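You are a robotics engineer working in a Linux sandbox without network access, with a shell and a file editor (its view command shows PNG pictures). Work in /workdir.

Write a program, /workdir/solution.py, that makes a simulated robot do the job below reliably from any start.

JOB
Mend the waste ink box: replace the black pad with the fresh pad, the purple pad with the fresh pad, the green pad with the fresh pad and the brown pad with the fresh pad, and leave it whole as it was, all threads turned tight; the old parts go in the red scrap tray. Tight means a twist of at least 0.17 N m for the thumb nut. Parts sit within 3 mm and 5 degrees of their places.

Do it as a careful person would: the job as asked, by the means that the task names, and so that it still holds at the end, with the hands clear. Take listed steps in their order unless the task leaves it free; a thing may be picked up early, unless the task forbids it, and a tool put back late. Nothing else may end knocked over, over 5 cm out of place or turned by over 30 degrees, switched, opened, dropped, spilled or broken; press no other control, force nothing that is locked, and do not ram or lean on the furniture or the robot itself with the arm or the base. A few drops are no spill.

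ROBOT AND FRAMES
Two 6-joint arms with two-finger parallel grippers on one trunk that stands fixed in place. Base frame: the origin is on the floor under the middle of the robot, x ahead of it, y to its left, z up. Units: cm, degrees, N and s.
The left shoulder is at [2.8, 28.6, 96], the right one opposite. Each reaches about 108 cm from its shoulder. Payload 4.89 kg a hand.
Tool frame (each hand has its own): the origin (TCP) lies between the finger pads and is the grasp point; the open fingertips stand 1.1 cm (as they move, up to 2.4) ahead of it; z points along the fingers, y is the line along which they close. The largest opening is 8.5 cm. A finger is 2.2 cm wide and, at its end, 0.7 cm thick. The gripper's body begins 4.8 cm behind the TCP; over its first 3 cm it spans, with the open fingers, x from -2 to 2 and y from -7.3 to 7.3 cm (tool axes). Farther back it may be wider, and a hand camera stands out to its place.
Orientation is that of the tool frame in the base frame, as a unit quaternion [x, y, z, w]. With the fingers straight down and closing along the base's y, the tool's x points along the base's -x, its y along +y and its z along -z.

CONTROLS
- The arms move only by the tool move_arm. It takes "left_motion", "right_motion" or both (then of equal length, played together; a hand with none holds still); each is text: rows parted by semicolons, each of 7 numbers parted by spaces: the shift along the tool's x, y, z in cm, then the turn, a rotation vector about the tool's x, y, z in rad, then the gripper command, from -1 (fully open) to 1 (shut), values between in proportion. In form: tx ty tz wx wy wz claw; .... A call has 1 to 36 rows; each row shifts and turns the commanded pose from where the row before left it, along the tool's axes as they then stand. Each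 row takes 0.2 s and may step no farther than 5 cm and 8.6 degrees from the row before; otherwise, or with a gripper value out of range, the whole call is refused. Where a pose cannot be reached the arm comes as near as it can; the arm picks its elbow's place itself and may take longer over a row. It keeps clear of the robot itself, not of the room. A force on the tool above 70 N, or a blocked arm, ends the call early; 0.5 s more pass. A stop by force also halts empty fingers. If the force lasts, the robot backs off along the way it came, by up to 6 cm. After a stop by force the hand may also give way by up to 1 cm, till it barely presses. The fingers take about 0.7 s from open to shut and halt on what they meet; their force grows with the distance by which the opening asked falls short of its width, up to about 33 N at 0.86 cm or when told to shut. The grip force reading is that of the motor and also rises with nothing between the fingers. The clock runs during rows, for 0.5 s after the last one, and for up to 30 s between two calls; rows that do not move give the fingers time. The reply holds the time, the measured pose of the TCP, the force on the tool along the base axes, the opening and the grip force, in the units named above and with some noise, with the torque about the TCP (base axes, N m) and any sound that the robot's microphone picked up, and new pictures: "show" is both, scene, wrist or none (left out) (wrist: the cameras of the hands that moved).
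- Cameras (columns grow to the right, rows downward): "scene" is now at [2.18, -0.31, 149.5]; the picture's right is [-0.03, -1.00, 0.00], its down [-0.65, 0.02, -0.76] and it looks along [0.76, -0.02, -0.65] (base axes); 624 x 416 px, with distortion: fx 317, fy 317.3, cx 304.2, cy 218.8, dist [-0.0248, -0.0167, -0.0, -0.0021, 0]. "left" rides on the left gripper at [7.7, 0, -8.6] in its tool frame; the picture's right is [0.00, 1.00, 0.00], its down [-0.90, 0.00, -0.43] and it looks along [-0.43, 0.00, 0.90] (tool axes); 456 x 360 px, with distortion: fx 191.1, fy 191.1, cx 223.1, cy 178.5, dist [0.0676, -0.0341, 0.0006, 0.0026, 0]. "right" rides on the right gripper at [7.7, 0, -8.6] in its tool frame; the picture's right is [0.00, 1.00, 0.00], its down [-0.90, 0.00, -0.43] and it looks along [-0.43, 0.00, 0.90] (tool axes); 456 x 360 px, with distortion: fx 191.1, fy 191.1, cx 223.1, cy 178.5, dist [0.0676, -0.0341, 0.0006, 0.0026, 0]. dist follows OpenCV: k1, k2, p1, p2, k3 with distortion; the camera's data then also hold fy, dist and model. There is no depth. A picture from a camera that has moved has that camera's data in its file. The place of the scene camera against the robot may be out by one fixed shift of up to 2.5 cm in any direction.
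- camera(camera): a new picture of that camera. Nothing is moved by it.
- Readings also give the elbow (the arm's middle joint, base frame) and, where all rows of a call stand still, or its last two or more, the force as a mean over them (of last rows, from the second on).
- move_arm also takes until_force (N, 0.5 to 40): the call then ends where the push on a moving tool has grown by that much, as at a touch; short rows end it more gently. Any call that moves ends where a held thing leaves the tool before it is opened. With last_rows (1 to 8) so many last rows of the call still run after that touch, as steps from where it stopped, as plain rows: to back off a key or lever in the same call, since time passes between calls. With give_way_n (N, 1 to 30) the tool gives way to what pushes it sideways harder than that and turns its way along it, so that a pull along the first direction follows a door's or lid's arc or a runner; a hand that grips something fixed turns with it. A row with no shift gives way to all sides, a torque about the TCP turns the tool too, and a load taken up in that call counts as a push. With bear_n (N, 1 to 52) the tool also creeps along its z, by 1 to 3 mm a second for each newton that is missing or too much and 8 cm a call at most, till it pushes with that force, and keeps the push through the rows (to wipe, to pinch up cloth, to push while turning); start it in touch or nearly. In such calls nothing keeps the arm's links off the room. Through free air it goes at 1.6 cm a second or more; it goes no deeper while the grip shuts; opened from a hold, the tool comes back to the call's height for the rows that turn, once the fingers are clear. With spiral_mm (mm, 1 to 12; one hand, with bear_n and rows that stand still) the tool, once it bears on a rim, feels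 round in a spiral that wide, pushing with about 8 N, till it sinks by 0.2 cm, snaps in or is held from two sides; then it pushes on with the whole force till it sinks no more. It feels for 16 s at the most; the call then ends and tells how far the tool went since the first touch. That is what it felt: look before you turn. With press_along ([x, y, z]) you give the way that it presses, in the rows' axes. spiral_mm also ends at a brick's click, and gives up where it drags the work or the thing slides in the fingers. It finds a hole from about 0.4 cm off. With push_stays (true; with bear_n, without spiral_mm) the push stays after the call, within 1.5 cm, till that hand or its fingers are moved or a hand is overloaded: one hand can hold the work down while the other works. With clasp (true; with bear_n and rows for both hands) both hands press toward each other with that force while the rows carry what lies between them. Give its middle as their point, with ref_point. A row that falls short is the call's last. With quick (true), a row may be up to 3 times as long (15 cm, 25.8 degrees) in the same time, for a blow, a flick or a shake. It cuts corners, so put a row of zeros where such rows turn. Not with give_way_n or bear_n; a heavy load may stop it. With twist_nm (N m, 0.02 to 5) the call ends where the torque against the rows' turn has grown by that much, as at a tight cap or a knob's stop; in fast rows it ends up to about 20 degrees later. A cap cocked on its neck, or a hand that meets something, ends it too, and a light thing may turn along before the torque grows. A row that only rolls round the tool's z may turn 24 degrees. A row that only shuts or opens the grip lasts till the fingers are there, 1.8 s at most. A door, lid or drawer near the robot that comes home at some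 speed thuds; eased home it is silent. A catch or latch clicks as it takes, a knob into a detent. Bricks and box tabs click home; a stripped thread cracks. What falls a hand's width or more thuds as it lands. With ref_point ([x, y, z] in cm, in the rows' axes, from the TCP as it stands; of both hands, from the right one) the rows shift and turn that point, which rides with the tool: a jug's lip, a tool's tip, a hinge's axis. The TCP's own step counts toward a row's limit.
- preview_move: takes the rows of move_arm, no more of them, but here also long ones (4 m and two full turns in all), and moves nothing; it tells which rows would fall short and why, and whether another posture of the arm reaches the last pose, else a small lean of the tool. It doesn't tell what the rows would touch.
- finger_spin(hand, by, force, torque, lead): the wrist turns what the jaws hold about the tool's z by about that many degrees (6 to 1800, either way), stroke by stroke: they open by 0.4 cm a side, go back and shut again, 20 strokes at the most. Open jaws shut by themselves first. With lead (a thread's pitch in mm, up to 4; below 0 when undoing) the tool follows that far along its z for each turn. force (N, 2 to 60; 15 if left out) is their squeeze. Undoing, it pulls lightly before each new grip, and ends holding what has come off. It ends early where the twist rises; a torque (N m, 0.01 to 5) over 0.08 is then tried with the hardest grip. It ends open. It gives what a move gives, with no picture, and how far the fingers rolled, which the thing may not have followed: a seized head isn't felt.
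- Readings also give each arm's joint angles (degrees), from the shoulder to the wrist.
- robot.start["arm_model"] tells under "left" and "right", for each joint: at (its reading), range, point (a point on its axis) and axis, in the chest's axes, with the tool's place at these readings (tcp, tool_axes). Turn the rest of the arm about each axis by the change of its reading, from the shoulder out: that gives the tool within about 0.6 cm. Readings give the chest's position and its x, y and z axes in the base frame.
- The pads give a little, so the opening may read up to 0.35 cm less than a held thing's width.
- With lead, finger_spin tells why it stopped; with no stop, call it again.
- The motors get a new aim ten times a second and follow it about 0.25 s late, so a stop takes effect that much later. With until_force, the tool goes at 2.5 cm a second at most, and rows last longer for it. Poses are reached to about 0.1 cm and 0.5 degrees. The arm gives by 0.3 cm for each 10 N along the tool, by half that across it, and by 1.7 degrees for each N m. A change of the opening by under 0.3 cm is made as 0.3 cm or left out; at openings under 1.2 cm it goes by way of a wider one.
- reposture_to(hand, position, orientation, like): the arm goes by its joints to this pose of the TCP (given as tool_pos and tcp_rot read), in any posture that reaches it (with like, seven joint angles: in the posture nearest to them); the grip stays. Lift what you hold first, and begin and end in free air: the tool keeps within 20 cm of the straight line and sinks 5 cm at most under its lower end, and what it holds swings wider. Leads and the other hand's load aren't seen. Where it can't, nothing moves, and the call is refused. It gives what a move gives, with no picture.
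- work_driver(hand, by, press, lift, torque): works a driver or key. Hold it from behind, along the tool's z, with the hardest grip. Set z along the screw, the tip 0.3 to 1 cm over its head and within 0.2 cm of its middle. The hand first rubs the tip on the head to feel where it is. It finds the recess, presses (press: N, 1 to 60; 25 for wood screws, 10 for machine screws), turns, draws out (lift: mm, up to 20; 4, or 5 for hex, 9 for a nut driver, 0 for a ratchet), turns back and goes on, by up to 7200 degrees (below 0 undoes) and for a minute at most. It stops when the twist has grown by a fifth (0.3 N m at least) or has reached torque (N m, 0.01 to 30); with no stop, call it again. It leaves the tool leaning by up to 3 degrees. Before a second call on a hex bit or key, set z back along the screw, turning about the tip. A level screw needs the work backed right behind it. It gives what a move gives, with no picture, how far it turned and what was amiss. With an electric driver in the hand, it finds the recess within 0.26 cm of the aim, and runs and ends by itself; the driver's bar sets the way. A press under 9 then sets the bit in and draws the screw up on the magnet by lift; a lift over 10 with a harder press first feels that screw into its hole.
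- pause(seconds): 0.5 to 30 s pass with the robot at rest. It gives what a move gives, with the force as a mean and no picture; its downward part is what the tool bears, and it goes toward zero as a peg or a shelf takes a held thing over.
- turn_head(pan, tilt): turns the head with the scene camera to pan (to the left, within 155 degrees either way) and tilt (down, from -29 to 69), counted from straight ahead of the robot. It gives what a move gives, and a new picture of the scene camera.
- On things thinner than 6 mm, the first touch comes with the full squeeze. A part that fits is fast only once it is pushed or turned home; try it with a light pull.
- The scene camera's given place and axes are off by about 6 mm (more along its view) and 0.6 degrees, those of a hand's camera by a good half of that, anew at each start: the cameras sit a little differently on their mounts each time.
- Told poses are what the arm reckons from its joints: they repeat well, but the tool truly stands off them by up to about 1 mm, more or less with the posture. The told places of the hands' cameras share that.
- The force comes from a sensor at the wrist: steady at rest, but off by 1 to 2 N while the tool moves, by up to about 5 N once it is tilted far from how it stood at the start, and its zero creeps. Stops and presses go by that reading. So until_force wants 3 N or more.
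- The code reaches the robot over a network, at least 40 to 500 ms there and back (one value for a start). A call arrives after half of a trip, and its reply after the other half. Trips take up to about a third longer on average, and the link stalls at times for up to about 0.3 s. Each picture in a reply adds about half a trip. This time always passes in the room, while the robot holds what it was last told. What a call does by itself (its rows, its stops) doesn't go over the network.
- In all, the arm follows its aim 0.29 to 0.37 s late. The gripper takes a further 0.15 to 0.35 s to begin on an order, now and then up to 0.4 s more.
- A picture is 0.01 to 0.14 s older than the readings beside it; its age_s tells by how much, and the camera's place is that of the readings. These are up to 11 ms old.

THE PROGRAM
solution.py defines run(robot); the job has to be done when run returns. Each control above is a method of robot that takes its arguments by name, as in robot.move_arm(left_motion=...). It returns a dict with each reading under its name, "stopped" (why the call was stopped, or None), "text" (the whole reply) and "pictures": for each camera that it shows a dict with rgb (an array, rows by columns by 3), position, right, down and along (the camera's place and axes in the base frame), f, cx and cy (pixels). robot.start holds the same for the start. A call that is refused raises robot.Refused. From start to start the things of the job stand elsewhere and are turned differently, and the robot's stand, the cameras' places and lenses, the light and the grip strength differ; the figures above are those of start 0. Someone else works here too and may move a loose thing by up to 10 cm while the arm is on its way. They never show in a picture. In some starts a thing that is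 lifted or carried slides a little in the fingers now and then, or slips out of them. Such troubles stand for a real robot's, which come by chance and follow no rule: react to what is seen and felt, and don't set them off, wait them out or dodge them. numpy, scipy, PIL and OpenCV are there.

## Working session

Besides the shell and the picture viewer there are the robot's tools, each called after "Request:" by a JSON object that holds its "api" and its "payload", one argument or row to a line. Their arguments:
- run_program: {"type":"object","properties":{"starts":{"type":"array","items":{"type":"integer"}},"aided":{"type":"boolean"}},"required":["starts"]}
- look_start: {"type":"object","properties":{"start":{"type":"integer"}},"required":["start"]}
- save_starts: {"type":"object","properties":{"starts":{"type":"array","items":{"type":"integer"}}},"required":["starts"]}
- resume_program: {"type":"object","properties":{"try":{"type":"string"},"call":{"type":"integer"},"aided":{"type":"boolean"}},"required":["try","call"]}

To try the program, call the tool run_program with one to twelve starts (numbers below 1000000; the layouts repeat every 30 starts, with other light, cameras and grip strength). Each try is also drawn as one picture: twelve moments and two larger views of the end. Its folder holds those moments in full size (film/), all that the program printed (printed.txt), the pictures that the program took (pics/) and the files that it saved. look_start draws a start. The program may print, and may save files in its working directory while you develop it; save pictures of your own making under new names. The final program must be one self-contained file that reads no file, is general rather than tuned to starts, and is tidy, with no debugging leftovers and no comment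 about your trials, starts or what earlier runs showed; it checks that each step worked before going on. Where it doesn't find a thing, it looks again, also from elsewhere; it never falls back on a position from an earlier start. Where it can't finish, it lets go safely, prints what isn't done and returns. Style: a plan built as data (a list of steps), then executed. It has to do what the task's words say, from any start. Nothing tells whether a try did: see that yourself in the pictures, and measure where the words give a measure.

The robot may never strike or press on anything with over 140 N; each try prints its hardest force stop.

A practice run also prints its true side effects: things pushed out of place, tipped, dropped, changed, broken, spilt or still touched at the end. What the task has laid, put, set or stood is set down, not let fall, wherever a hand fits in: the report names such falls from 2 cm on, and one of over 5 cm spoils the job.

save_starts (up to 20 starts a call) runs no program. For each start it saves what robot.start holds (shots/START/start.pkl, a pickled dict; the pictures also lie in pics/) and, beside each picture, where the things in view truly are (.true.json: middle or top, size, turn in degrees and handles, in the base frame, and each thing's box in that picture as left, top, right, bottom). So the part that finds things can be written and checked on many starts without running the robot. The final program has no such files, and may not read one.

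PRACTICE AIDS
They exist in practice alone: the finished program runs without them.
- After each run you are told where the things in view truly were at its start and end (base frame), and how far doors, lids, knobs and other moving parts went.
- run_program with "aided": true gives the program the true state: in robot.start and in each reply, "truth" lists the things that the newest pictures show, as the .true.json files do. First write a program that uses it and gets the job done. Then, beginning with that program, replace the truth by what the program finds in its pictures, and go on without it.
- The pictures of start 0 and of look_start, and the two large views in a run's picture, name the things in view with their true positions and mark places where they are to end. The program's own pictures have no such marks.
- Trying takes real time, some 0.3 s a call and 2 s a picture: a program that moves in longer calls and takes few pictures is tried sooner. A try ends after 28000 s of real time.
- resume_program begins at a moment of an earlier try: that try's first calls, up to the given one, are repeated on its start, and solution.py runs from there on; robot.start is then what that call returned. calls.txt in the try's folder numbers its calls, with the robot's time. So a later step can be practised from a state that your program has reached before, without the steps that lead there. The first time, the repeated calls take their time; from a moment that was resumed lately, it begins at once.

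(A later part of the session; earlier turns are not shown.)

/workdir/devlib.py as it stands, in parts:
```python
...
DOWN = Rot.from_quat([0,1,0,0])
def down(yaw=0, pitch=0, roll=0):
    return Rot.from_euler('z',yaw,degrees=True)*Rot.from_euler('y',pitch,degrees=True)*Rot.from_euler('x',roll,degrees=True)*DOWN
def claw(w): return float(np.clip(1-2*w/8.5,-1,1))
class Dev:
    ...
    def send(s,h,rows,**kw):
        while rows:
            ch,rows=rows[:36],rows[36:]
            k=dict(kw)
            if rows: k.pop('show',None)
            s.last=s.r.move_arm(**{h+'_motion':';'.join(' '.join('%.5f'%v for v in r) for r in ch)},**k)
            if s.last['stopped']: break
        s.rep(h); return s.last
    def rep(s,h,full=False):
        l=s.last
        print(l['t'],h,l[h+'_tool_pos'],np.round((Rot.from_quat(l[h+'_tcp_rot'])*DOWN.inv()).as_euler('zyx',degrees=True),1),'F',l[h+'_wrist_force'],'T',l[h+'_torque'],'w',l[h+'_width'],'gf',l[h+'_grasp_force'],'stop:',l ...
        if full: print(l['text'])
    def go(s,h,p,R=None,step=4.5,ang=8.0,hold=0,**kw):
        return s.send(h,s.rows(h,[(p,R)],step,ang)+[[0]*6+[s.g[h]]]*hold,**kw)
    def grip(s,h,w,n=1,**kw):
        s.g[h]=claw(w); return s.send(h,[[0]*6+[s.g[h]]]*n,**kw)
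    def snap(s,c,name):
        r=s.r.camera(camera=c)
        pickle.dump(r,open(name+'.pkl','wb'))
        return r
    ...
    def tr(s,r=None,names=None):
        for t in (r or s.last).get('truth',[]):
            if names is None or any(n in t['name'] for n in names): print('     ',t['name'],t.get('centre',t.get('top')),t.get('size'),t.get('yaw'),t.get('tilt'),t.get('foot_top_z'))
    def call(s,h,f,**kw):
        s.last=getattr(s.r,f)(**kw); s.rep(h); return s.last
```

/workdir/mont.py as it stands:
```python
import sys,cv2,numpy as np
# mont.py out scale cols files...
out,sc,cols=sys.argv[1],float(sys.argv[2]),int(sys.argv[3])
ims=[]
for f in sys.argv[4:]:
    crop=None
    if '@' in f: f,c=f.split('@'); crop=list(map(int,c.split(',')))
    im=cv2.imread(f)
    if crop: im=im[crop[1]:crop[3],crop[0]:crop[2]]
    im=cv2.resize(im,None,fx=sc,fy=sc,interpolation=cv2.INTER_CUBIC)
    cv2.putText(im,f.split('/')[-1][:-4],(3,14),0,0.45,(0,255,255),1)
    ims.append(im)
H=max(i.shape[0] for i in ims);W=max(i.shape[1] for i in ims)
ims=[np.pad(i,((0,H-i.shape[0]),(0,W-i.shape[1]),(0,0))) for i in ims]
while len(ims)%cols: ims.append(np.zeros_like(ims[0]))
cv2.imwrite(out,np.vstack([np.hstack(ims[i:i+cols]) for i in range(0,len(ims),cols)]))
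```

```bash
cd /workdir; cat runs/007_start0/printed.txt | cut -c1-260; ls runs/007_start0/pics/*.png
```

```text
252.8 right [86.73, -3.02, 82.6] [ 0.1 -0.1  0. ] F [0.4, 0.6, 0.2] T [-0.11, 0.02, 0.01] w 3.71 gf 0.0 stop: None []
262.3 right [86.74, -3.05, 83.07] [1.7e+02 1.0e-01 1.0e-01] F [0.0, 0.6, -0.3] T [-0.08, -0.01, 0.0] w 2.4 gf 33.0 stop: it has come off its thread and is still held [('fingers rolled', -170.0), ('strokes', 2)]
263.8 right [86.74, -3.06, 86.16] [1.7e+02 1.0e-01 1.0e-01] F [0.2, 0.5, -0.5] T [-0.08, 0.0, -0.01] w 2.4 gf 32.8 stop: None []
266.8 right [86.76, -3.07, 86.02] [89.8 -0.2  0.2] F [-0.3, 0.1, 0.5] T [-0.02, -0.06, 0.0] w 2.4 gf 33.0 stop: None []
270.5 right [86.74, -3.09, 86.05] [ 0.1 -0.  -0.3] F [-0.2, 0.0, -0.4] T [0.0, -0.06, 0.02] w 2.4 gf 33.2 stop: None []
      box cover [86.7, -2.9, 78.2] [14.0, 5.8, 2.1] -90.0 0 [77.2, 79.3]
      thumb nut [86.7, -3.0, 84.0] [2.4, 2.4, 1.4] -98.0 0 [83.3, 84.7]
      waste ink box [86.7, -3.0, 77.6] [16.0, 7.4, 6.1] -90.0 0 [74.6, 80.7]
      waste ink box leaflet [101.5, -2.2, 87.2] [40.0, 11.5, 26.5] -90.0 0 [74.0, 100.5]
272.4 right [73.02, -2.0, 85.96] [0.1 0.2 0.3] F [0.0, -0.3, 0.0] T [0.06, 0.0, 0.02] w 2.4 gf 33.0 stop: None []
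274.0 right [73.01, -1.98, 78.32] [-0.3 -0.2 -0.3] F [-0.3, 0.1, 0.1] T [-0.02, -0.05, 0.02] w 2.4 gf 32.8 stop: None []
276.3 right [73.01, -1.97, 77.33] [ 0.1 -0.2  0.2] F [0.5, -0.2, 1.7] T [0.05, 0.06, 0.0] w 2.4 gf 32.7 stop: stopped in row 8 (right hand): the force on the tool changed by as much as was asked; the commanded pose now lies on the row's line, as far along as t
277.8 right [73.01, -1.97, 77.33] [ 0.1 -0.2  0.2] F [1.0, -0.3, 0.9] T [0.06, 0.12, 0.01] w 4.0 gf 0.0 stop: None []
279.6 right [73.05, -1.96, 85.96] [ 0.1  0.2 -0.2] F [-0.1, 0.2, -0.3] T [-0.02, -0.02, -0.02] w 4.0 gf 0.1 stop: None []
      box cover [86.7, -2.9, 78.2] [14.0, 5.8, 2.1] -90.0 0 [77.2, 79.3]
      thumb nut [73.0, -1.9, 75.3] [2.4, 2.4, 1.4] -98.0 0 [74.6, 76.0]
283.5 right [86.69, -3.05, 84.91] [90.2  0.3 -0.2] F [-0.2, 0.5, 0.2] T [-0.06, -0.06, 0.01] w 7.81 gf 0.0 stop: None []
      box cover [86.7, -2.9, 78.2] [14.0, 5.8, 2.1] -90.0 0 [77.2, 79.3]
      thumb nut [73.0, -1.9, 75.3] [2.4, 2.4, 1.4] -98.0 0 [74.6, 76.0]
286.6 right [86.71, -3.0, 79.68] [89.7 -0.   0.2] F [0.6, 0.3, 0.1] T [-0.03, 0.07, 0.01] w 7.81 gf 0.0 stop: None []
288.9 right [86.72, -3.01, 79.7] [89.7 -0.   0.2] F [0.3, 0.1, -0.3] T [0.0, 0.04, 0.03] w 5.79 gf 32.8 stop: None []
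291.4 right [86.73, -2.99, 80.08] [89.7 -0.   0.2] F [0.4, 0.2, -0.5] T [-0.03, 0.04, 0.01] w 5.79 gf 32.6 stop: None []
294.6 right [86.73, -3.0, 84.98] [90.2 -0.1  0.2] F [0.4, -0.2, -0.6] T [0.03, 0.06, 0.02] w 5.79 gf 32.7 stop: None []
      fresh pad [84.0, 24.5, 76.5] [2.5, 5.0, 3.8] -76.0 0 [74.6, 78.4]
      fresh pad [79.8, 9.5, 76.5] [2.5, 5.0, 3.8] -15.0 0 [74.6, 78.4]
      fresh pad [81.5, 18.0, 76.5] [2.5, 5.0, 3.8] 90.0 0 [74.6, 78.4]
      fresh pad [78.9, 1.5, 76.5] [2.5, 5.0, 3.8] 2.0 0 [74.6, 78.4]
      box cover [86.7, -2.9, 83.5] [14.0, 5.8, 2.1] -90.0 0 [82.5, 84.6]
      thumb nut [73.0, -1.9, 75.3] [2.4, 2.4, 1.4] -98.0 0 [74.6, 76.0]
      black pad [86.7, 2.4, 76.9] [2.5, 5.0, 3.8] -90.0 0 [75.0, 78.8]
      brown pad [86.8, -8.3, 76.9] [2.5, 5.0, 3.8] -90.0 0 [75.0, 78.8]
      red scrap tray [83.2, -24.0, 75.0] [14.0, 18.0] -90.0 None None
      waste ink box [86.7, -3.0, 77.6] [16.0, 7.4, 6.1] -90.0 0 [74.6, 80.7]
      grey job board [83.2, -3.0, 74.7] [62.0, 25.0, 1.5] -90.0 0 [74.0, 75.5]
      waste ink box leaflet [101.5, -2.2, 87.2] [40.0, 11.5, 26.5] -90.0 0 [74.0, 100.5]
      scrap tray [83.2, -24.0, 76.0] [15.0, 19.0, 2.8] -90.0 0 [74.6, 77.4]
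      funnel [102.5, -26.5, 76.9] [5.8, 5.0, 5.8] -70.0 0 [74.0, 79.8]
      ink tube [119.6, 13.3, 80.0] None None None None
      black ink bottle [116.5, -26.5, 80.1] [4.2, 4.2, 12.3] -100.0 0 [74.0, 86.3]
296.3 right [76.99, -9.03, 85.02] [90.2 -0.1 -0.2] F [0.2, 0.2, -0.8] T [-0.02, 0.04, 0.0] w 5.79 gf 32.0 stop: None []
297.9 right [77.1, -9.03, 78.34] [90.2  0.   0.3] F [1.6, -1.6, 6.1] T [0.42, 0.15, -0.06] w 5.79 gf 32.5 stop: None []
299.5 right [77.02, -9.04, 77.95] [89.9  0.1  0.2] F [-0.1, -0.1, -0.2] T [0.04, -0.02, 0.0] w 5.79 gf 32.8 stop: stopped in row 4 (right hand): the force on the tool changed by as much as was asked; the commanded pose now lies on the row's line, as far along 
301.1 right [77.05, -9.03, 77.99] [89.9  0.1 -0.2] F [-0.1, -0.4, -0.3] T [0.06, -0.03, -0.03] w 7.52 gf 0.1 stop: None []
303.6 right [76.94, -9.02, 88.06] [89.9 -0.1 -0.2] F [-0.2, 0.2, -0.3] T [-0.02, -0.01, 0.0] w 7.52 gf 0.0 stop: None []
      box cover [77.3, -8.9, 76.3] [14.0, 5.8, 2.1] -90.0 14 [74.6, 78.0]
      thumb nut [73.0, -1.9, 75.3] [2.4, 2.4, 1.4] -98.0 0 [74.6, 76.0]
305.2 right [76.94, -9.03, 88.05] [89.9 -0.1 -0.2] F [-0.2, 0.2, -0.3] T [-0.03, -0.02, 0.0] w 8.51 gf 0.1 stop: None []
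307.1 right [86.64, -2.93, 85.0] [89.8 -0.2  0.3] F [-0.4, 0.2, 0.3] T [-0.02, -0.06, 0.02] w 8.51 gf 0.1 stop: None []
      fresh pad [84.0, 24.5, 76.5] [2.5, 5.0, 3.8] -76.0 0 [74.6, 78.4]
      fresh pad [79.8, 9.5, 76.5] [2.5, 5.0, 3.8] -15.0 0 [74.6, 78.4]
      fresh pad [81.5, 18.0, 76.5] [2.5, 5.0, 3.8] 90.0 0 [74.6, 78.4]
      fresh pad [78.9, 1.5, 76.5] [2.5, 5.0, 3.8] 2.0 0 [74.6, 78.4]
      box cover [77.3, -8.9, 76.3] [14.0, 5.8, 2.1] -90.0 14 [74.6, 78.0]
      thumb nut [73.0, -1.9, 75.3] [2.4, 2.4, 1.4] -98.0 0 [74.6, 76.0]
      black pad [86.7, 2.4, 76.9] [2.5, 5.0, 3.8] -90.0 0 [75.0, 78.8]
      purple pad [86.7, -0.8, 76.9] [2.5, 5.0, 3.8] -90.0 0 [75.0, 78.8]
      green pad [86.8, -5.2, 76.9] [2.5, 5.0, 3.8] -90.0 0 [75.0, 78.8]
      brown pad [86.8, -8.3, 76.9] [2.5, 5.0, 3.8] -90.0 0 [75.0, 78.8]
      red scrap tray [83.2, -24.0, 75.0] [14.0, 18.0] -90.0 None None
      waste ink box [86.7, -3.0, 77.6] [16.0, 7.4, 6.1] -90.0 0 [74.6, 80.7]
      grey job board [83.2, -3.0, 74.7] [62.0, 25.0, 1.5] -90.0 0 [74.0, 75.5]
      waste ink box leaflet [101.5, -2.2, 87.2] [40.0, 11.5, 26.5] -90.0 0 [74.0, 100.5]
      scrap tray [83.2, -24.0, 76.0] [15.0, 19.0, 2.8] -90.0 0 [74.6, 77.4]
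      funnel [102.5, -26.5, 76.9] [5.8, 5.0, 5.8] -70.0 0 [74.0, 79.8]
310.9 right [86.75, -3.05, 84.07] [ 0.1 -0.1  0.1] F [0.3, -0.3, 0.7] T [0.02, 0.01, 0.03] w 8.51 gf 0.1 stop: None []
312.8 right [90.68, -2.97, 84.02] [ 0.2 -9.8 -0.2] F [-0.2, 0.6, 0.5] T [-0.08, -0.04, -0.01] w 8.51 gf 0.0 stop: None []
314.9 right [84.7, -2.99, 83.96] [  0.1 -30.2   0.3] F [0.4, 0.4, 1.3] T [-0.05, 0.12, 0.01] w 8.51 gf 0.1 stop: None []
318.7 right [86.69, -2.99, 84.98] [-90.    0.2  -0. ] F [-0.2, 0.1, 0.5] T [0.0, -0.01, 0.0] w 8.51 gf 0.1 stop: None []
runs/007_start0/pics/033_right.png
runs/007_start0/pics/039_right.png
runs/007_start0/pics/042_right.png
runs/007_start0/pics/044_right.png
runs/007_start0/pics/048_right.png
runs/007_start0/pics/055_right.png
runs/007_start0/pics/058_right.png
runs/007_start0/pics/060_right.png
runs/007_start0/pics/062_right.png
runs/007_start0/pics/064_right.png
runs/007_start0/pics/067_right.png
```

```bash
cd /workdir; P=runs/007_start0/pics; python3 mont.py tmp/a.png 1.6 2 $P/033_right.png $P/048_right.png $P/058_right.png $P/060_right.png $P/062_right.png $P/064_right.png
```

```text
(no output)
```

View /workdir/tmp/a.png

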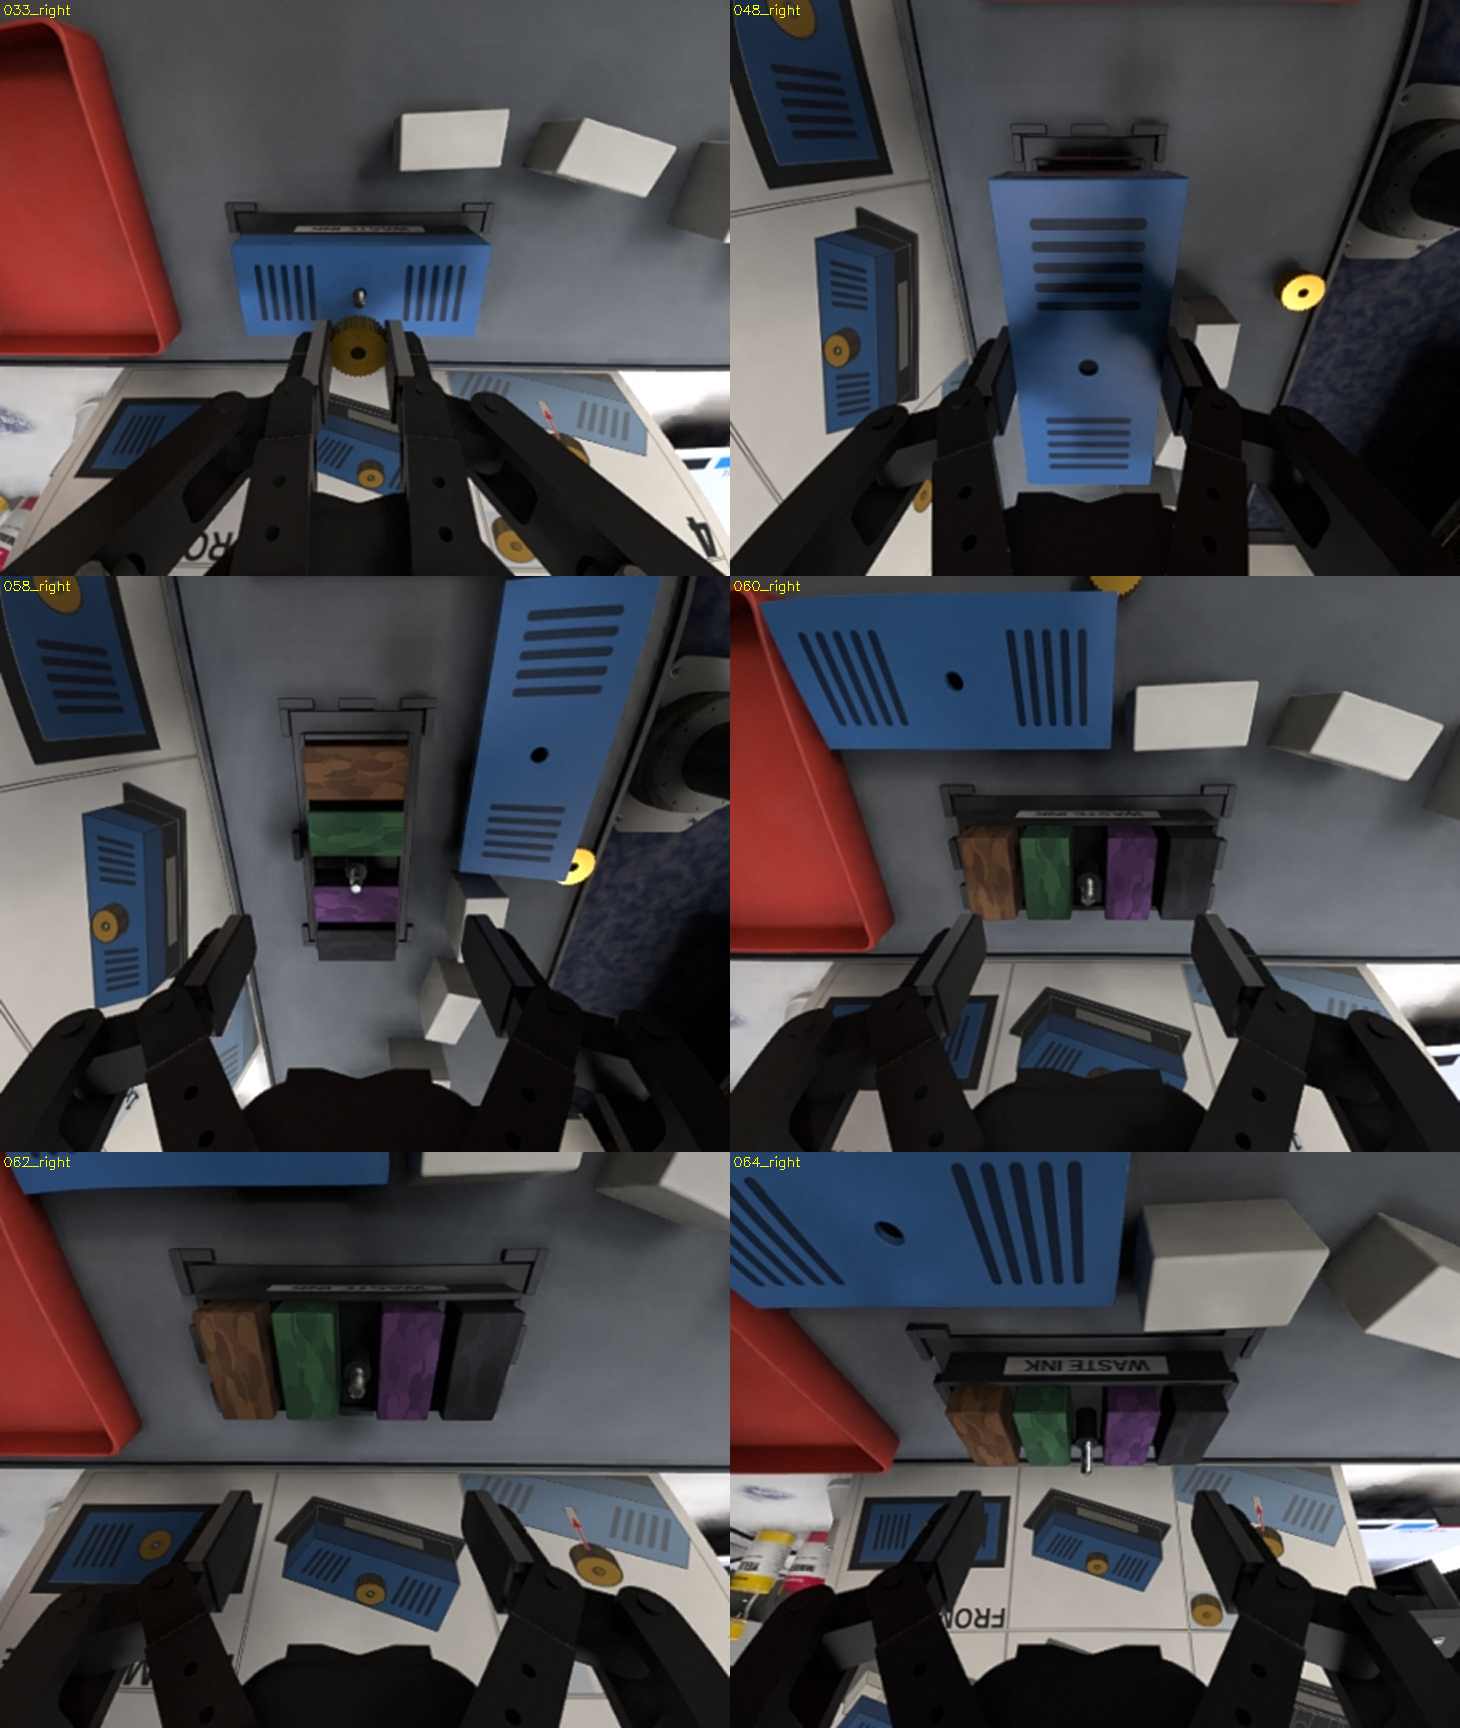

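```bash
cd /workdir; P=runs/007_start0/pics; python3 - <<'EOF'
import cv2,numpy as np
P='runs/007_start0/pics/'
def f(n,b,s):
    im=cv2.imread(P+n)[b[1]:b[3],b[0]:b[2]]
    im=(255*(im/255.)**0.55).astype(np.uint8)
    return cv2.resize(im,None,fx=s,fy=s,interpolation=cv2.INTER_CUBIC)
a=f('058_right.png',(165,65,285,255),4); b=f('067_right.png',(165,65,285,255),4)
c=f('062_right.png',(100,50,350,180),3.84)
cv2.imwrite('tmp/a.png',np.vstack([np.hstack([a,b]),c]))
EOF
```

```text
(no output)
```

View /workdir/tmp/a.png

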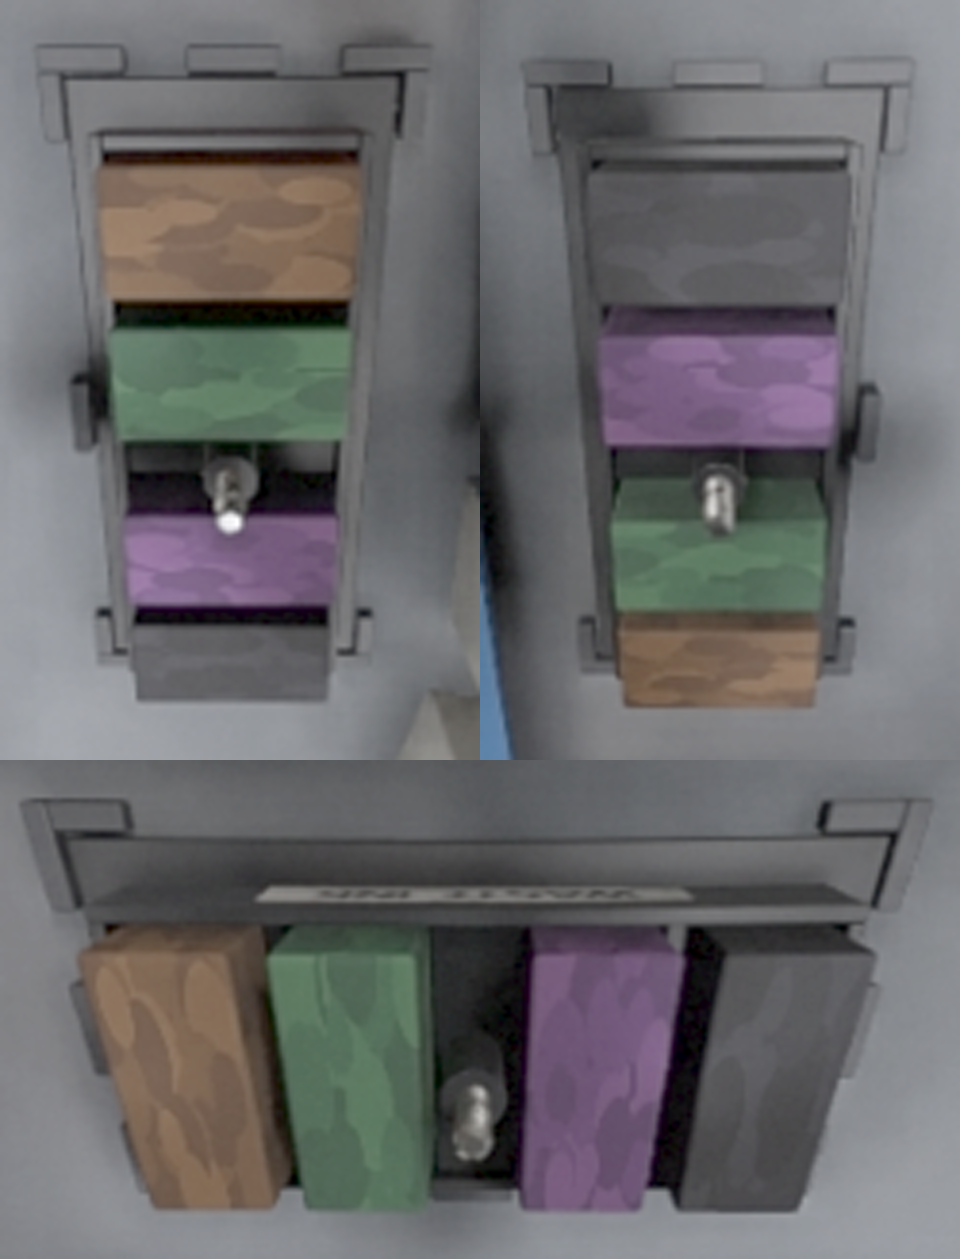

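```bash
cd /workdir; for r in 004 005 007; do ls -l --time-style=full-iso runs/${r}_start0 | awk '{print $7,$9}' | sort | cut -c1-8,19- | tr '\n' ';'; echo; echo; done; ps aux --sort=-%cpu | head -5 | cut -c1-200; python3 -c "
import pickle
r=pickle.load(open('runs/007_start0/c6.pkl','rb')); p=r['pictures']['right']; print({k:v for k,v in p.items() if k!='rgb'})"
```

```text
 ;00:00:00 calls.txt;00:00:00 film.png;07:28:36 solution.py;07:28:44 a0.pkl;07:28:48 a1.pkl;07:28:53 a2.pkl;07:28:56 a3.pkl;07:29:00 a4.pkl;07:29:08 a5.pkl;07:29:13 a6.pkl;07:29:18 pics;07:29:18 a7.pkl;07:29:18 printed.txt;07:29:27 film;

 ;00:00:00 calls.txt;00:00:00 film.png;07:31:46 solution.py;07:31:56 a0.pkl;07:32:01 a1.pkl;07:33:37 b0.pkl;07:35:10 b1.pkl;07:36:35 b2.pkl;07:38:01 b3.pkl;07:39:20 b4.pkl;07:40:33 pics;07:40:33 b5.pkl;07:40:33 printed.txt;07:40:52 film;

 ;00:00:00 calls.txt;00:00:00 film.png;07:53:04 solution.py;07:55:10 c0.pkl;07:55:26 c1.pkl;07:55:31 c2.pkl;07:55:36 c3.pkl;07:55:53 c4.pkl;07:56:11 c5.pkl;07:56:16 c6.pkl;07:56:22 c7.pkl;07:56:25 c8.pkl;07:56:28 c9.pkl;07:56:32 printed.txt;07:56:34 pics;07:56:34 c10.pkl;07:56:55 film;

USER       PID %CPU %MEM    VSZ   RSS TTY      STAT START   TIME COMMAND
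root         1  0.2  0.3  64700 12620 ?        S<Ll 07:13   0:07 /process_api --firecracker-init --addr 0.0.0.0:2024 --max-ws-buffer-size 32768 --block-local-connections --log-vsock-port 5002 --contro
root      1246  0.2  0.0      0     0 ?        I    07:50   0:01 [kdamond.0]
root        11  0.0  0.0      0     0 ?        I    07:13   0:00 [kworker/0:1-events]
{'position': array([ 86.68, -10.61,  93.59]), 'right': array([-1.    ,  0.0016, -0.0028]), 'down': array([3.000e-04, 9.002e-01, 4.353e-01]), 'along': array([ 0.0033,  0.4353, -0.9002]), 'f': 191.1, 'cx': 223.1, 'cy': 178.5, 'fy': 191.1, 'dist': array([ 0.0676, -0.0341,  0.0006,  0.0026,  0.    ]), 'model': 'radial', 'age_s': 0.119}
```

```bash
cd /workdir; mkdir -p src; cat > src/a_geom.py <<'EOF'
import itertools

import cv2
import numpy as np
from scipy.spatial.transform import Rotation

# ------------------------------------------------------------------ geometry
# Poses are 4 x 4 matrices (or stacks of them); lengths in cm, angles in degrees.

UP = np.array([0.0, 0.0, 1.0])
FINGERS_DOWN = np.diag([-1.0, 1.0, -1.0, 1.0])


def shift(x=0.0, y=0.0, z=0.0):
    x, y, z = np.broadcast_arrays(x, y, z)
    pose = np.tile(np.eye(4), x.shape + (1, 1))
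    pose[..., :3, 3] = np.stack([x, y, z], -1)
    return pose


def turn(axis, degrees):
    """A turn about axis 0, 1 or 2."""
    angle = np.radians(np.asarray(degrees, float))
    pose = np.tile(np.eye(4), angle.shape + (1, 1))
    i, j = (axis + 1) % 3, (axis + 2) % 3
    pose[..., i, i] = pose[..., j, j] = np.cos(angle)
    pose[..., j, i] = np.sin(angle)
    pose[..., i, j] = -np.sin(angle)
    return pose


def nudge(six):
    """The pose given by a shift and a rotation vector in radians."""
    pose = shift(*six[:3])
    pose[:3, :3] = cv2.Rodrigues(np.array(six[3:], float))[0]
    return pose


def inverse(pose):
    back = np.array(pose, float)
    back[..., :3, :3] = np.swapaxes(pose[..., :3, :3], -1, -2)
    back[..., :3, 3] = -np.einsum("...ij,...j->...i", back[..., :3, :3], pose[..., :3, 3])
    return back


def carry(pose, points):
    """Points (n x 3) of the pose's frame, in the frame that the pose is given in."""
    return points @ np.swapaxes(pose[..., :3, :3], -1, -2) + pose[..., None, :3, 3]


def place_of(pose):
    return pose[..., :3, 3]


def wrap(degrees):
    return (degrees + 180.0) % 360.0 - 180.0


def angle_between(a, b):
    trace = np.einsum("...ij,...ij->...", a[..., :3, :3], b[..., :3, :3])
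    return np.degrees(np.arccos(np.clip((trace - 1) / 2, -1, 1)))


def tool_pose(point, yaw=0.0, tilt=0.0):
    """Fingers down at a point, turned by yaw, then leant away from the camera's side by tilt."""
    return shift(*np.moveaxis(np.asarray(point, float), -1, 0)) @ turn(2, yaw) @ turn(1, -np.asarray(tilt)) @ FINGERS_DOWN


def yaw_of(tool):
    """The tool's turn about the vertical, whatever its lean."""
    m = tool @ FINGERS_DOWN
    return np.degrees(np.arctan2(m[..., 1, 0] - m[..., 0, 1], m[..., 0, 0] + m[..., 1, 1]))


def blend(start, end, shares):
    """Tool poses on the way from start to end; the yaw never wraps round behind the wrist."""
    shares = np.asarray(shares, float)[:, None]
    yaws = np.array([yaw_of(start), yaw_of(end)])
    leans = Rotation.from_matrix((np.stack([start, end]) @ FINGERS_DOWN @ turn(2, -yaws))[:, :3, :3]).as_rotvec()
    poses = shift(*(place_of(start) * (1 - shares) + place_of(end) * shares).T)
    poses[:, :3, :3] = Rotation.from_rotvec(leans[0] * (1 - shares) + leans[1] * shares).as_matrix()
    return poses @ turn(2, yaws[0] + (yaws[1] - yaws[0]) * shares[:, 0]) @ FINGERS_DOWN


def grid(*axes):
    """All combinations of the values, one flat array for each axis."""
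    return [a.ravel() for a in np.meshgrid(*axes, indexing="ij")]

EOF
cat > src/arm_tmp.py <<'EOF'
class Reach:
    """Where an arm's wrist joints lie for a tool pose, and how far the arm has to stretch."""

    def __init__(self, model, chest):
        point, axis = np.array(model["point"]), np.array(model["axis"])
        self.shoulder = point[0] + chest
        across = axis[1]
        flat = lambda v: np.linalg.norm(v - across * (v @ across))
        self.span = flat(point[3] - point[1]) + flat(point[4] - point[3])
        self.offset = (point[5] - point[0]) @ across
        self.link = abs((point[6] - point[5]) @ axis[5])
        self.hand = abs((np.array(model["tcp"]) - point[5]) @ axis[6])

    def solve(self, tool):
        """Spare stretch, the last joint's angle from its middle, and the two wrist centres."""
        fingers = tool[..., :3, 2]
        outer = place_of(tool) - self.hand * fingers
        way = outer - self.shoulder
        pan = np.arctan2(way[..., 1], way[..., 0]) - np.arcsin(
            np.clip(self.offset / np.hypot(way[..., 0], way[..., 1]), -1, 1))
        across = np.stack([-np.sin(pan), np.cos(pan), np.zeros_like(pan)], -1)
        link = np.cross(fingers, across)
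        link /= np.linalg.norm(link, axis=-1, keepdims=True)
        inner = outer - self.link * link
        spare = self.span - np.linalg.norm(inner - self.offset * across - self.shoulder, axis=-1)
        roll = np.degrees(np.arctan2((link * tool[..., :3, 1]).sum(-1), -(link * tool[..., :3, 0]).sum(-1)))
        return spare, roll, outer, inner
EOF
cat > lay.py <<'EOF'
import json,pickle,numpy as np
def layout(s):
    th={}
    for c in ['scene','left','right']:
        for t in json.load(open(f'/workdir/shots/{s%30}/pics/000_{c}.true.json'))['things']:
            th[(t['name'],tuple(t.get('centre',t.get('top',[0]))))]=t
    pads=[(k[1][0],k[1][1],t['yaw']) for k,t in th.items() if k[0]=='fresh pad']
    box=[k[1] for k in th if k[0]=='box cover'][0]
    return box,pads
def start(s): return pickle.load(open(f'/workdir/shots/{s}/start.pkl','rb'))
EOF
cat > t1.py <<'EOF'
exec(open('src/a_geom.py').read()); exec(open('src/arm_tmp.py').read())
from lay import *
st=start(0)
R={h:Reach(st['arm_model'][h],np.array(st['chest position'])) for h in ('left','right')}
print(vars(R['left']),vars(R['right']))
def elbow(sp): return np.degrees(np.arccos(((81.7-sp)**2-42.5**2-39.2**2)/(2*42.5*39.2)))
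for h,p,y in [('left',[86.68,8.99,97.99],0),('right',[86.65,-3.05,82.21],0),('left',[85.51,-2.91,88.43],0),('left',[53.51,16.72,107.74],0),('right',[86.65,-3.05,82.21],90)]:
    s=R[h].solve(tool_pose(p,y)); print(h,s[0],elbow(s[0]),s[1])
for bx in (76.7,81.7,86.7):
  for by in (-13,-8,-3,2,7):
    print(bx,by,[ (h,np.round([R[h].solve(tool_pose([bx,by,85]))[0]]+[R[h].solve(tool_pose([bx,by+sg*5.35,85],sg*90,t))[0] for t in (0,10,20)],1).tolist()) for h,sg in (('left',-1),('right',1))])
EOF
python3 t1.py
```

```text
{'shoulder': array([ 6.01, 41.99, 96.  ]), 'span': np.float64(81.69873900171976), 'offset': np.float64(-13.397901999999997), 'link': np.float64(10.006194999999998), 'hand': np.float64(24.196761)} {'shoulder': array([  6.01, -42.01,  96.  ]), 'span': np.float64(81.70092473749565), 'offset': np.float64(13.400588), 'link': np.float64(10.002177000000001), 'hand': np.float64(24.207990999999996)}
left 1.2034505079083004 19.7089441375085 -13.405720522116303
right 2.4651593661106546 28.244839624050808 17.181339606889598
left -0.31293762593958263 nan -21.018783270927408
left 26.344662878278484 94.79762000665667 -13.593735015816632
right 2.4651593661106546 28.244839624050808 -72.8186603931104
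76.7 -13 [('left', [2.1, -1.3, 1.5, 4.1]), ('right', [15.2, 13.0, 14.9, 16.6])]
76.7 -8 [('left', [5.0, 1.8, 4.5, 7.0]), ('right', [13.1, 10.7, 12.8, 14.7])]
76.7 -3 [('left', [7.8, 4.8, 7.3, 9.7]), ('right', [10.8, 8.1, 10.4, 12.6])]
76.7 2 [('left', [10.4, 7.6, 10.0, 12.1]), ('right', [8.3, 5.4, 7.9, 10.2])]
76.7 7 [('left', [12.7, 10.2, 12.3, 14.3]), ('right', [5.6, 2.4, 5.1, 7.6])]
81.7 -13 [('left', [-1.9, -5.2, -2.5, 0.1]), ('right', [10.5, 8.5, 10.2, 11.9])]
81.7 -8 [('left', [0.9, -2.1, 0.4, 2.8]), ('right', [8.6, 6.3, 8.3, 10.1])]
81.7 -3 [('left', [3.6, 0.7, 3.1, 5.4]), ('right', [6.4, 3.9, 6.1, 8.1])]
81.7 2 [('left', [6.0, 3.4, 5.6, 7.7]), ('right', [4.0, 1.2, 3.6, 5.8])]
81.7 7 [('left', [8.2, 5.8, 7.9, 9.7]), ('right', [1.4, -1.6, 1.0, 3.3])]
86.7 -13 [('left', [-6.0, -9.1, -6.5, -4.1]), ('right', [5.9, 3.9, 5.6, 7.1])]
86.7 -8 [('left', [-3.3, -6.2, -3.8, -1.5]), ('right', [4.0, 1.8, 3.7, 5.5])]
86.7 -3 [('left', [-0.8, -3.5, -1.2, 0.9]), ('right', [2.0, -0.5, 1.6, 3.5])]
86.7 2 [('left', [1.6, -0.9, 1.2, 3.1]), ('right', [-0.3, -3.0, -0.7, 1.4])]
86.7 7 [('left', [3.7, 1.4, 3.3, 5.1]), ('right', [-2.8, -5.7, -3.3, -1.0])]/workdir/t1.py:6: RuntimeWarning: invalid value encountered in arccos
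  def elbow(sp): return np.degrees(np.arccos(((81.7-sp)**2-42.5**2-39.2**2)/(2*42.5*39.2)))
```

```bash
cd /workdir; python3 - <<'EOF'
s=open('devlib.py').read()
i=s.index("    def rep(s,h"); j=s.index("    def go(s")
s=s[:i]+'''    def rep(s,h,full=False):
        l=s.last
        e=(Rot.from_quat(l[h+'_tcp_rot'])*DOWN.inv()).as_euler('ZYX',degrees=True)
        print(l['t'],l[h+'_tool_pos'],'%.1f %.1f %.1f'%tuple(e),'F',l[h+'_wrist_force'],'Tz',l[h+'_torque'][2],'w',l[h+'_width'],'gf',l[h+'_grasp_force'],(l['stopped'] or '')[:70], [ (k[:25],str(v)[:60]) for k,v in l.items() if not k.startswith(('left_','right_','chest','head','stopped')) and 'joints allow' not in k and k not in('t','text','pictures','stopped','truth')])
        if full: print(l['text'])
    def roll(s,h,deg,step=24,**kw):
        n=int(np.ceil(abs(deg)/step-1e-9))
        return s.send(h,[[0,0,0,0,0,np.radians(deg/n)*0.999,s.g[h]]]*n,**kw)
'''+s[j:]
open('devlib.py','w').write(s)
EOF
cat > exp.py <<'EOF'
def run(robot):
    d=Dev(robot)
    B=np.array([86.7,-3.0,0]); h='right'
    d.g[h]=claw(3.5)
    d.go(h,B+[0,0,82.6],down(0,0),step=1)
    d.roll(h,130)
    d.grip(h,2.0)
    d.send(h,[[0,0,-0.1,0,0,0,d.g[h]]]*5,until_force=4)
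    d.roll(h,-290)
    d.send(h,[[0,0,-0.1,0,0,0,d.g[h]]]*5,until_force=4)
    p,R=d.pose(h)
    d.go(h,p+[0,0,1.5],None,step=1)
    d.tr(d.snap(h,'n0'),['nut'])
    d.go(h,B+[0.1,0.05,83.8],down(160),step=1)
    d.go(h,B+[0.1,0.05,82.0],down(160),step=0.1,until_force=4)
    d.tr(d.snap(h,'n1'),['nut'])
    d.send(h,[[0,0,0,0,0,0,d.g[h]]]*4,bear_n=4)
    d.roll(h,290,bear_n=4)
    d.tr(d.snap(h,'n2'),['nut'])
    d.send(h,[[0,0,-0.1,0,0,0,d.g[h]]]*3,until_force=4)
    z=82.6
    for i in range(9):
        d.grip(h,3.5)
        d.roll(h,-290)
        p,R=d.pose(h)
        z-=0.08
        d.go(h,B+[0,0,max(z,82.0)],down(160),step=1)
        d.grip(h,2.2)
        r=d.roll(h,290,step=24 if i<5 else 10,twist_nm=0.08)
        if i in (0,4) or r['stopped']: d.tr(d.snap(h,'m%d'%i),['nut'])
        if r['stopped']: break
    for i in range(6):
        r=d.send(h,[[0,0,0,0,0,np.radians(3),d.g[h]]]+[[0,0,0,0,0,0,d.g[h]]]*2)
        if abs(r[h+'_torque'][2])>0.2: break
    r=d.call(h,'finger_spin',hand=h,by=90,lead=1.0,force=25,torque=0.25)
    print(r['text'].split('head pan')[1])
    d.tr(d.snap(h,'t'),['nut'])
    d.grip(h,0)
    for i in range(6):
        r=d.send(h,[[0,0,0,0,0,np.radians(-2),d.g[h]]]+[[0,0,0,0,0,0,d.g[h]]]*2)
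EOF
cat devlib.py exp.py > solution.py
```

```text
(no output)
```

Request:
{"api": "resume_program", "payload": {
  "try": "runs/005_start0",
  "call": 17,
  "aided": true
}}

```text
start 0: the program ran to its end; ended at 404 s after 70 calls; force stops 0; side effects: wb nut is still touched; picture: runs/008_start0/film.png
truly, at the start (base frame, cm): fresh pad middle [84.0, 24.5, 76.5], turned -76.0 degrees; fresh pad middle [79.8, 9.5, 76.5], turned -15.0 degrees; fresh pad middle [81.5, 18.0, 76.5], turned 90.0 degrees; fresh pad middle [78.9, 1.5, 76.5], turned 2.0 degrees; box cover middle [86.7, -3.0, 78.2], turned -90.0 degrees; thumb nut middle [86.7, -3.0, 80.0], turned -90.0 degrees; red scrap tray top [83.2, -24.0, 75.0], turned -90.0 degrees; scrap tray middle [83.2, -24.0, 76.0], turned -90.0 degrees
truly, at the end (base frame, cm): fresh pad middle [84.0, 24.5, 76.5], turned -76.0 degrees; fresh pad middle [79.8, 9.5, 76.5], turned -15.0 degrees; fresh pad middle [81.5, 18.0, 76.5], turned 90.0 degrees; fresh pad middle [78.9, 1.5, 76.5], turned 2.0 degrees; box cover middle [86.7, -2.9, 78.2], turned -90.0 degrees; thumb nut middle [86.7, -3.0, 80.0], turned -10.0 degrees; red scrap tray top [83.2, -24.0, 75.0], turned -90.0 degrees; waste ink box middle [86.7, -3.0, 77.6], turned -90.0 degrees; grey job board middle [83.2, -3.0, 74.7], turned -90.0 degrees; waste ink box leaflet middle [101.5, -2.2, 87.2], turned -90.0 degrees; scrap tray middle [83.2, -24.0, 76.0], turned -90.0 degrees; funnel middle [102.5, -26.5, 76.9], turned -70.0 degrees; ink tube middle [119.6, 13.3, 80.0]; black ink bottle middle [116.5, -26.5, 80.1], turned -100.0 degrees; yellow ink tank middle [126.5, 9.2, 78.2], turned -90.0 degrees; colour test page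 middle [116.0, 30.6, 77.6], its own corners [[131.1, 20.5, 77.6], [130.6, 41.5, 77.6], [100.9, 40.7, 77.6], [101.5, 19.7, 77.6]], 100% lying open
[0.3, 0.0, 0.5] Tz 0.01 w 3.55 gf 0.0  []
342.0 [86.72, -3.07, 82.09] 159.9 0.0 0.0 F [-0.3, 0.1, 1.2] Tz 0.01 w 2.43 gf 18.1  []
352.0 [86.74, -3.05, 82.02] -129.6 0.0 -0.1 F [-0.1, 0.0, -1.5] Tz 0.02 w 2.43 gf 17.2  []
354.4 [86.73, -3.08, 82.13] -129.6 0.0 -0.1 F [-0.2, 0.3, -0.2] Tz 0.03 w 3.52 gf 0.1  []
357.8 [86.7, -3.05, 82.12] 160.3 0.0 0.1 F [0.0, -0.1, 0.5] Tz 0.0 w 3.52 gf 0.1  []
358.8 [86.71, -2.95, 82.01] 159.7 -0.2 -0.4 F [0.1, 0.2, 0.2] Tz 0.01 w 3.52 gf 0.0  []
360.3 [86.67, -3.03, 82.03] 159.7 -0.2 -0.2 F [-0.7, -2.4, 0.4] Tz 0.04 w 2.37 gf 18.3  []
366.9 [86.68, -3.03, 81.94] -130.2 -0.1 -0.0 F [-1.2, -3.1, -0.3] Tz 0.05 w 2.37 gf 18.2  []
368.1 [86.69, -2.94, 82.04] -129.7 0.2 -0.3 F [-0.3, 0.1, 0.6] Tz 0.0 w 3.49 gf 0.2  []
371.8 [86.71, -2.95, 82.02] 160.0 -0.2 -0.2 F [0.4, 0.7, 0.4] Tz -0.01 w 3.49 gf 0.0  []
372.8 [86.69, -3.05, 82.02] 160.0 -0.1 -0.1 F [0.0, 0.3, 0.5] Tz 0.0 w 3.49 gf 0.1  []
374.1 [86.69, -3.04, 82.04] 160.0 0.2 0.1 F [0.6, 0.1, 0.8] Tz 0.01 w 2.43 gf 17.7  []
375.7 [86.7, -3.06, 82.03] 130.5 0.1 -0.0 F [0.0, 0.6, 0.6] Tz -0.03 w 2.4 gf 17.7 stopped in row 5 (right hand): the torque grew by the amount asked; th []
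      thumb nut [86.7, -3.0, 80.0] [2.4, 2.4, 1.4] -1.0 0 [79.3, 80.7]
377.6 [86.69, -3.05, 82.03] 127.9 0.2 0.1 F [0.1, 0.4, 0.4] Tz 0.16 w 2.4 gf 17.0  []
379.0 [86.69, -3.06, 82.03] 125.1 0.2 -0.1 F [-0.8, -0.2, 0.0] Tz 0.13 w 2.4 gf 17.7  []
380.4 [86.69, -3.06, 82.03] 122.2 0.2 -0.1 F [0.0, 0.5, 0.1] Tz 0.21 w 2.4 gf 17.1  []
393.5 [86.69, -3.08, 82.04] 115.4 0.1 -0.2 F [0.0, 0.3, 0.2] Tz 0.01 w 3.68 gf 0.0 the twist at the wrist rose to the torque asked for [('fingers rolled', '0.0'), ('strokes', '2')]
, tilt: [-1.6, 40.7]
fingers rolled: 0.0
strokes: 2
stopped: the twist at the wrist rose to the torque asked for
      thumb nut [86.7, -3.0, 80.0] [2.4, 2.4, 1.4] -18.0 0 [79.3, 80.7]
395.4 [86.69, -3.08, 82.04] 115.4 0.2 -0.3 F [0.2, 0.1, -0.1] Tz 0.01 w 2.37 gf 32.2  []
396.8 [86.7, -3.08, 82.04] 117.1 0.2 -0.1 F [-0.2, -0.4, 1.4] Tz -0.13 w 2.37 gf 32.6  []
398.2 [86.7, -3.08, 82.04] 118.9 0.1 -0.2 F [-0.4, -0.3, 0.7] Tz -0.16 w 2.37 gf 32.5  []
399.7 [86.7, -3.09, 82.04] 121.0 0.2 -0.3 F [0.1, 0.2, 1.1] Tz -0.19 w 2.37 gf 33.5  []
401.1 [86.71, -3.09, 82.04] 122.8 0.1 -0.2 F [0.0, 1.1, 0.7] Tz -0.19 w 2.37 gf 32.8  []
402.5 [86.71, -3.09, 82.04] 124.8 0.2 -0.2 F [1.0, 0.1, 1.1] Tz -0.19 w 2.37 gf 32.6  []
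404.0 [86.72, -3.09, 82.04] 127.1 0.2 -0.2 F [-0.8, 0.3, 0.9] Tz -0.17 w 2.37 gf 32.6  []
```

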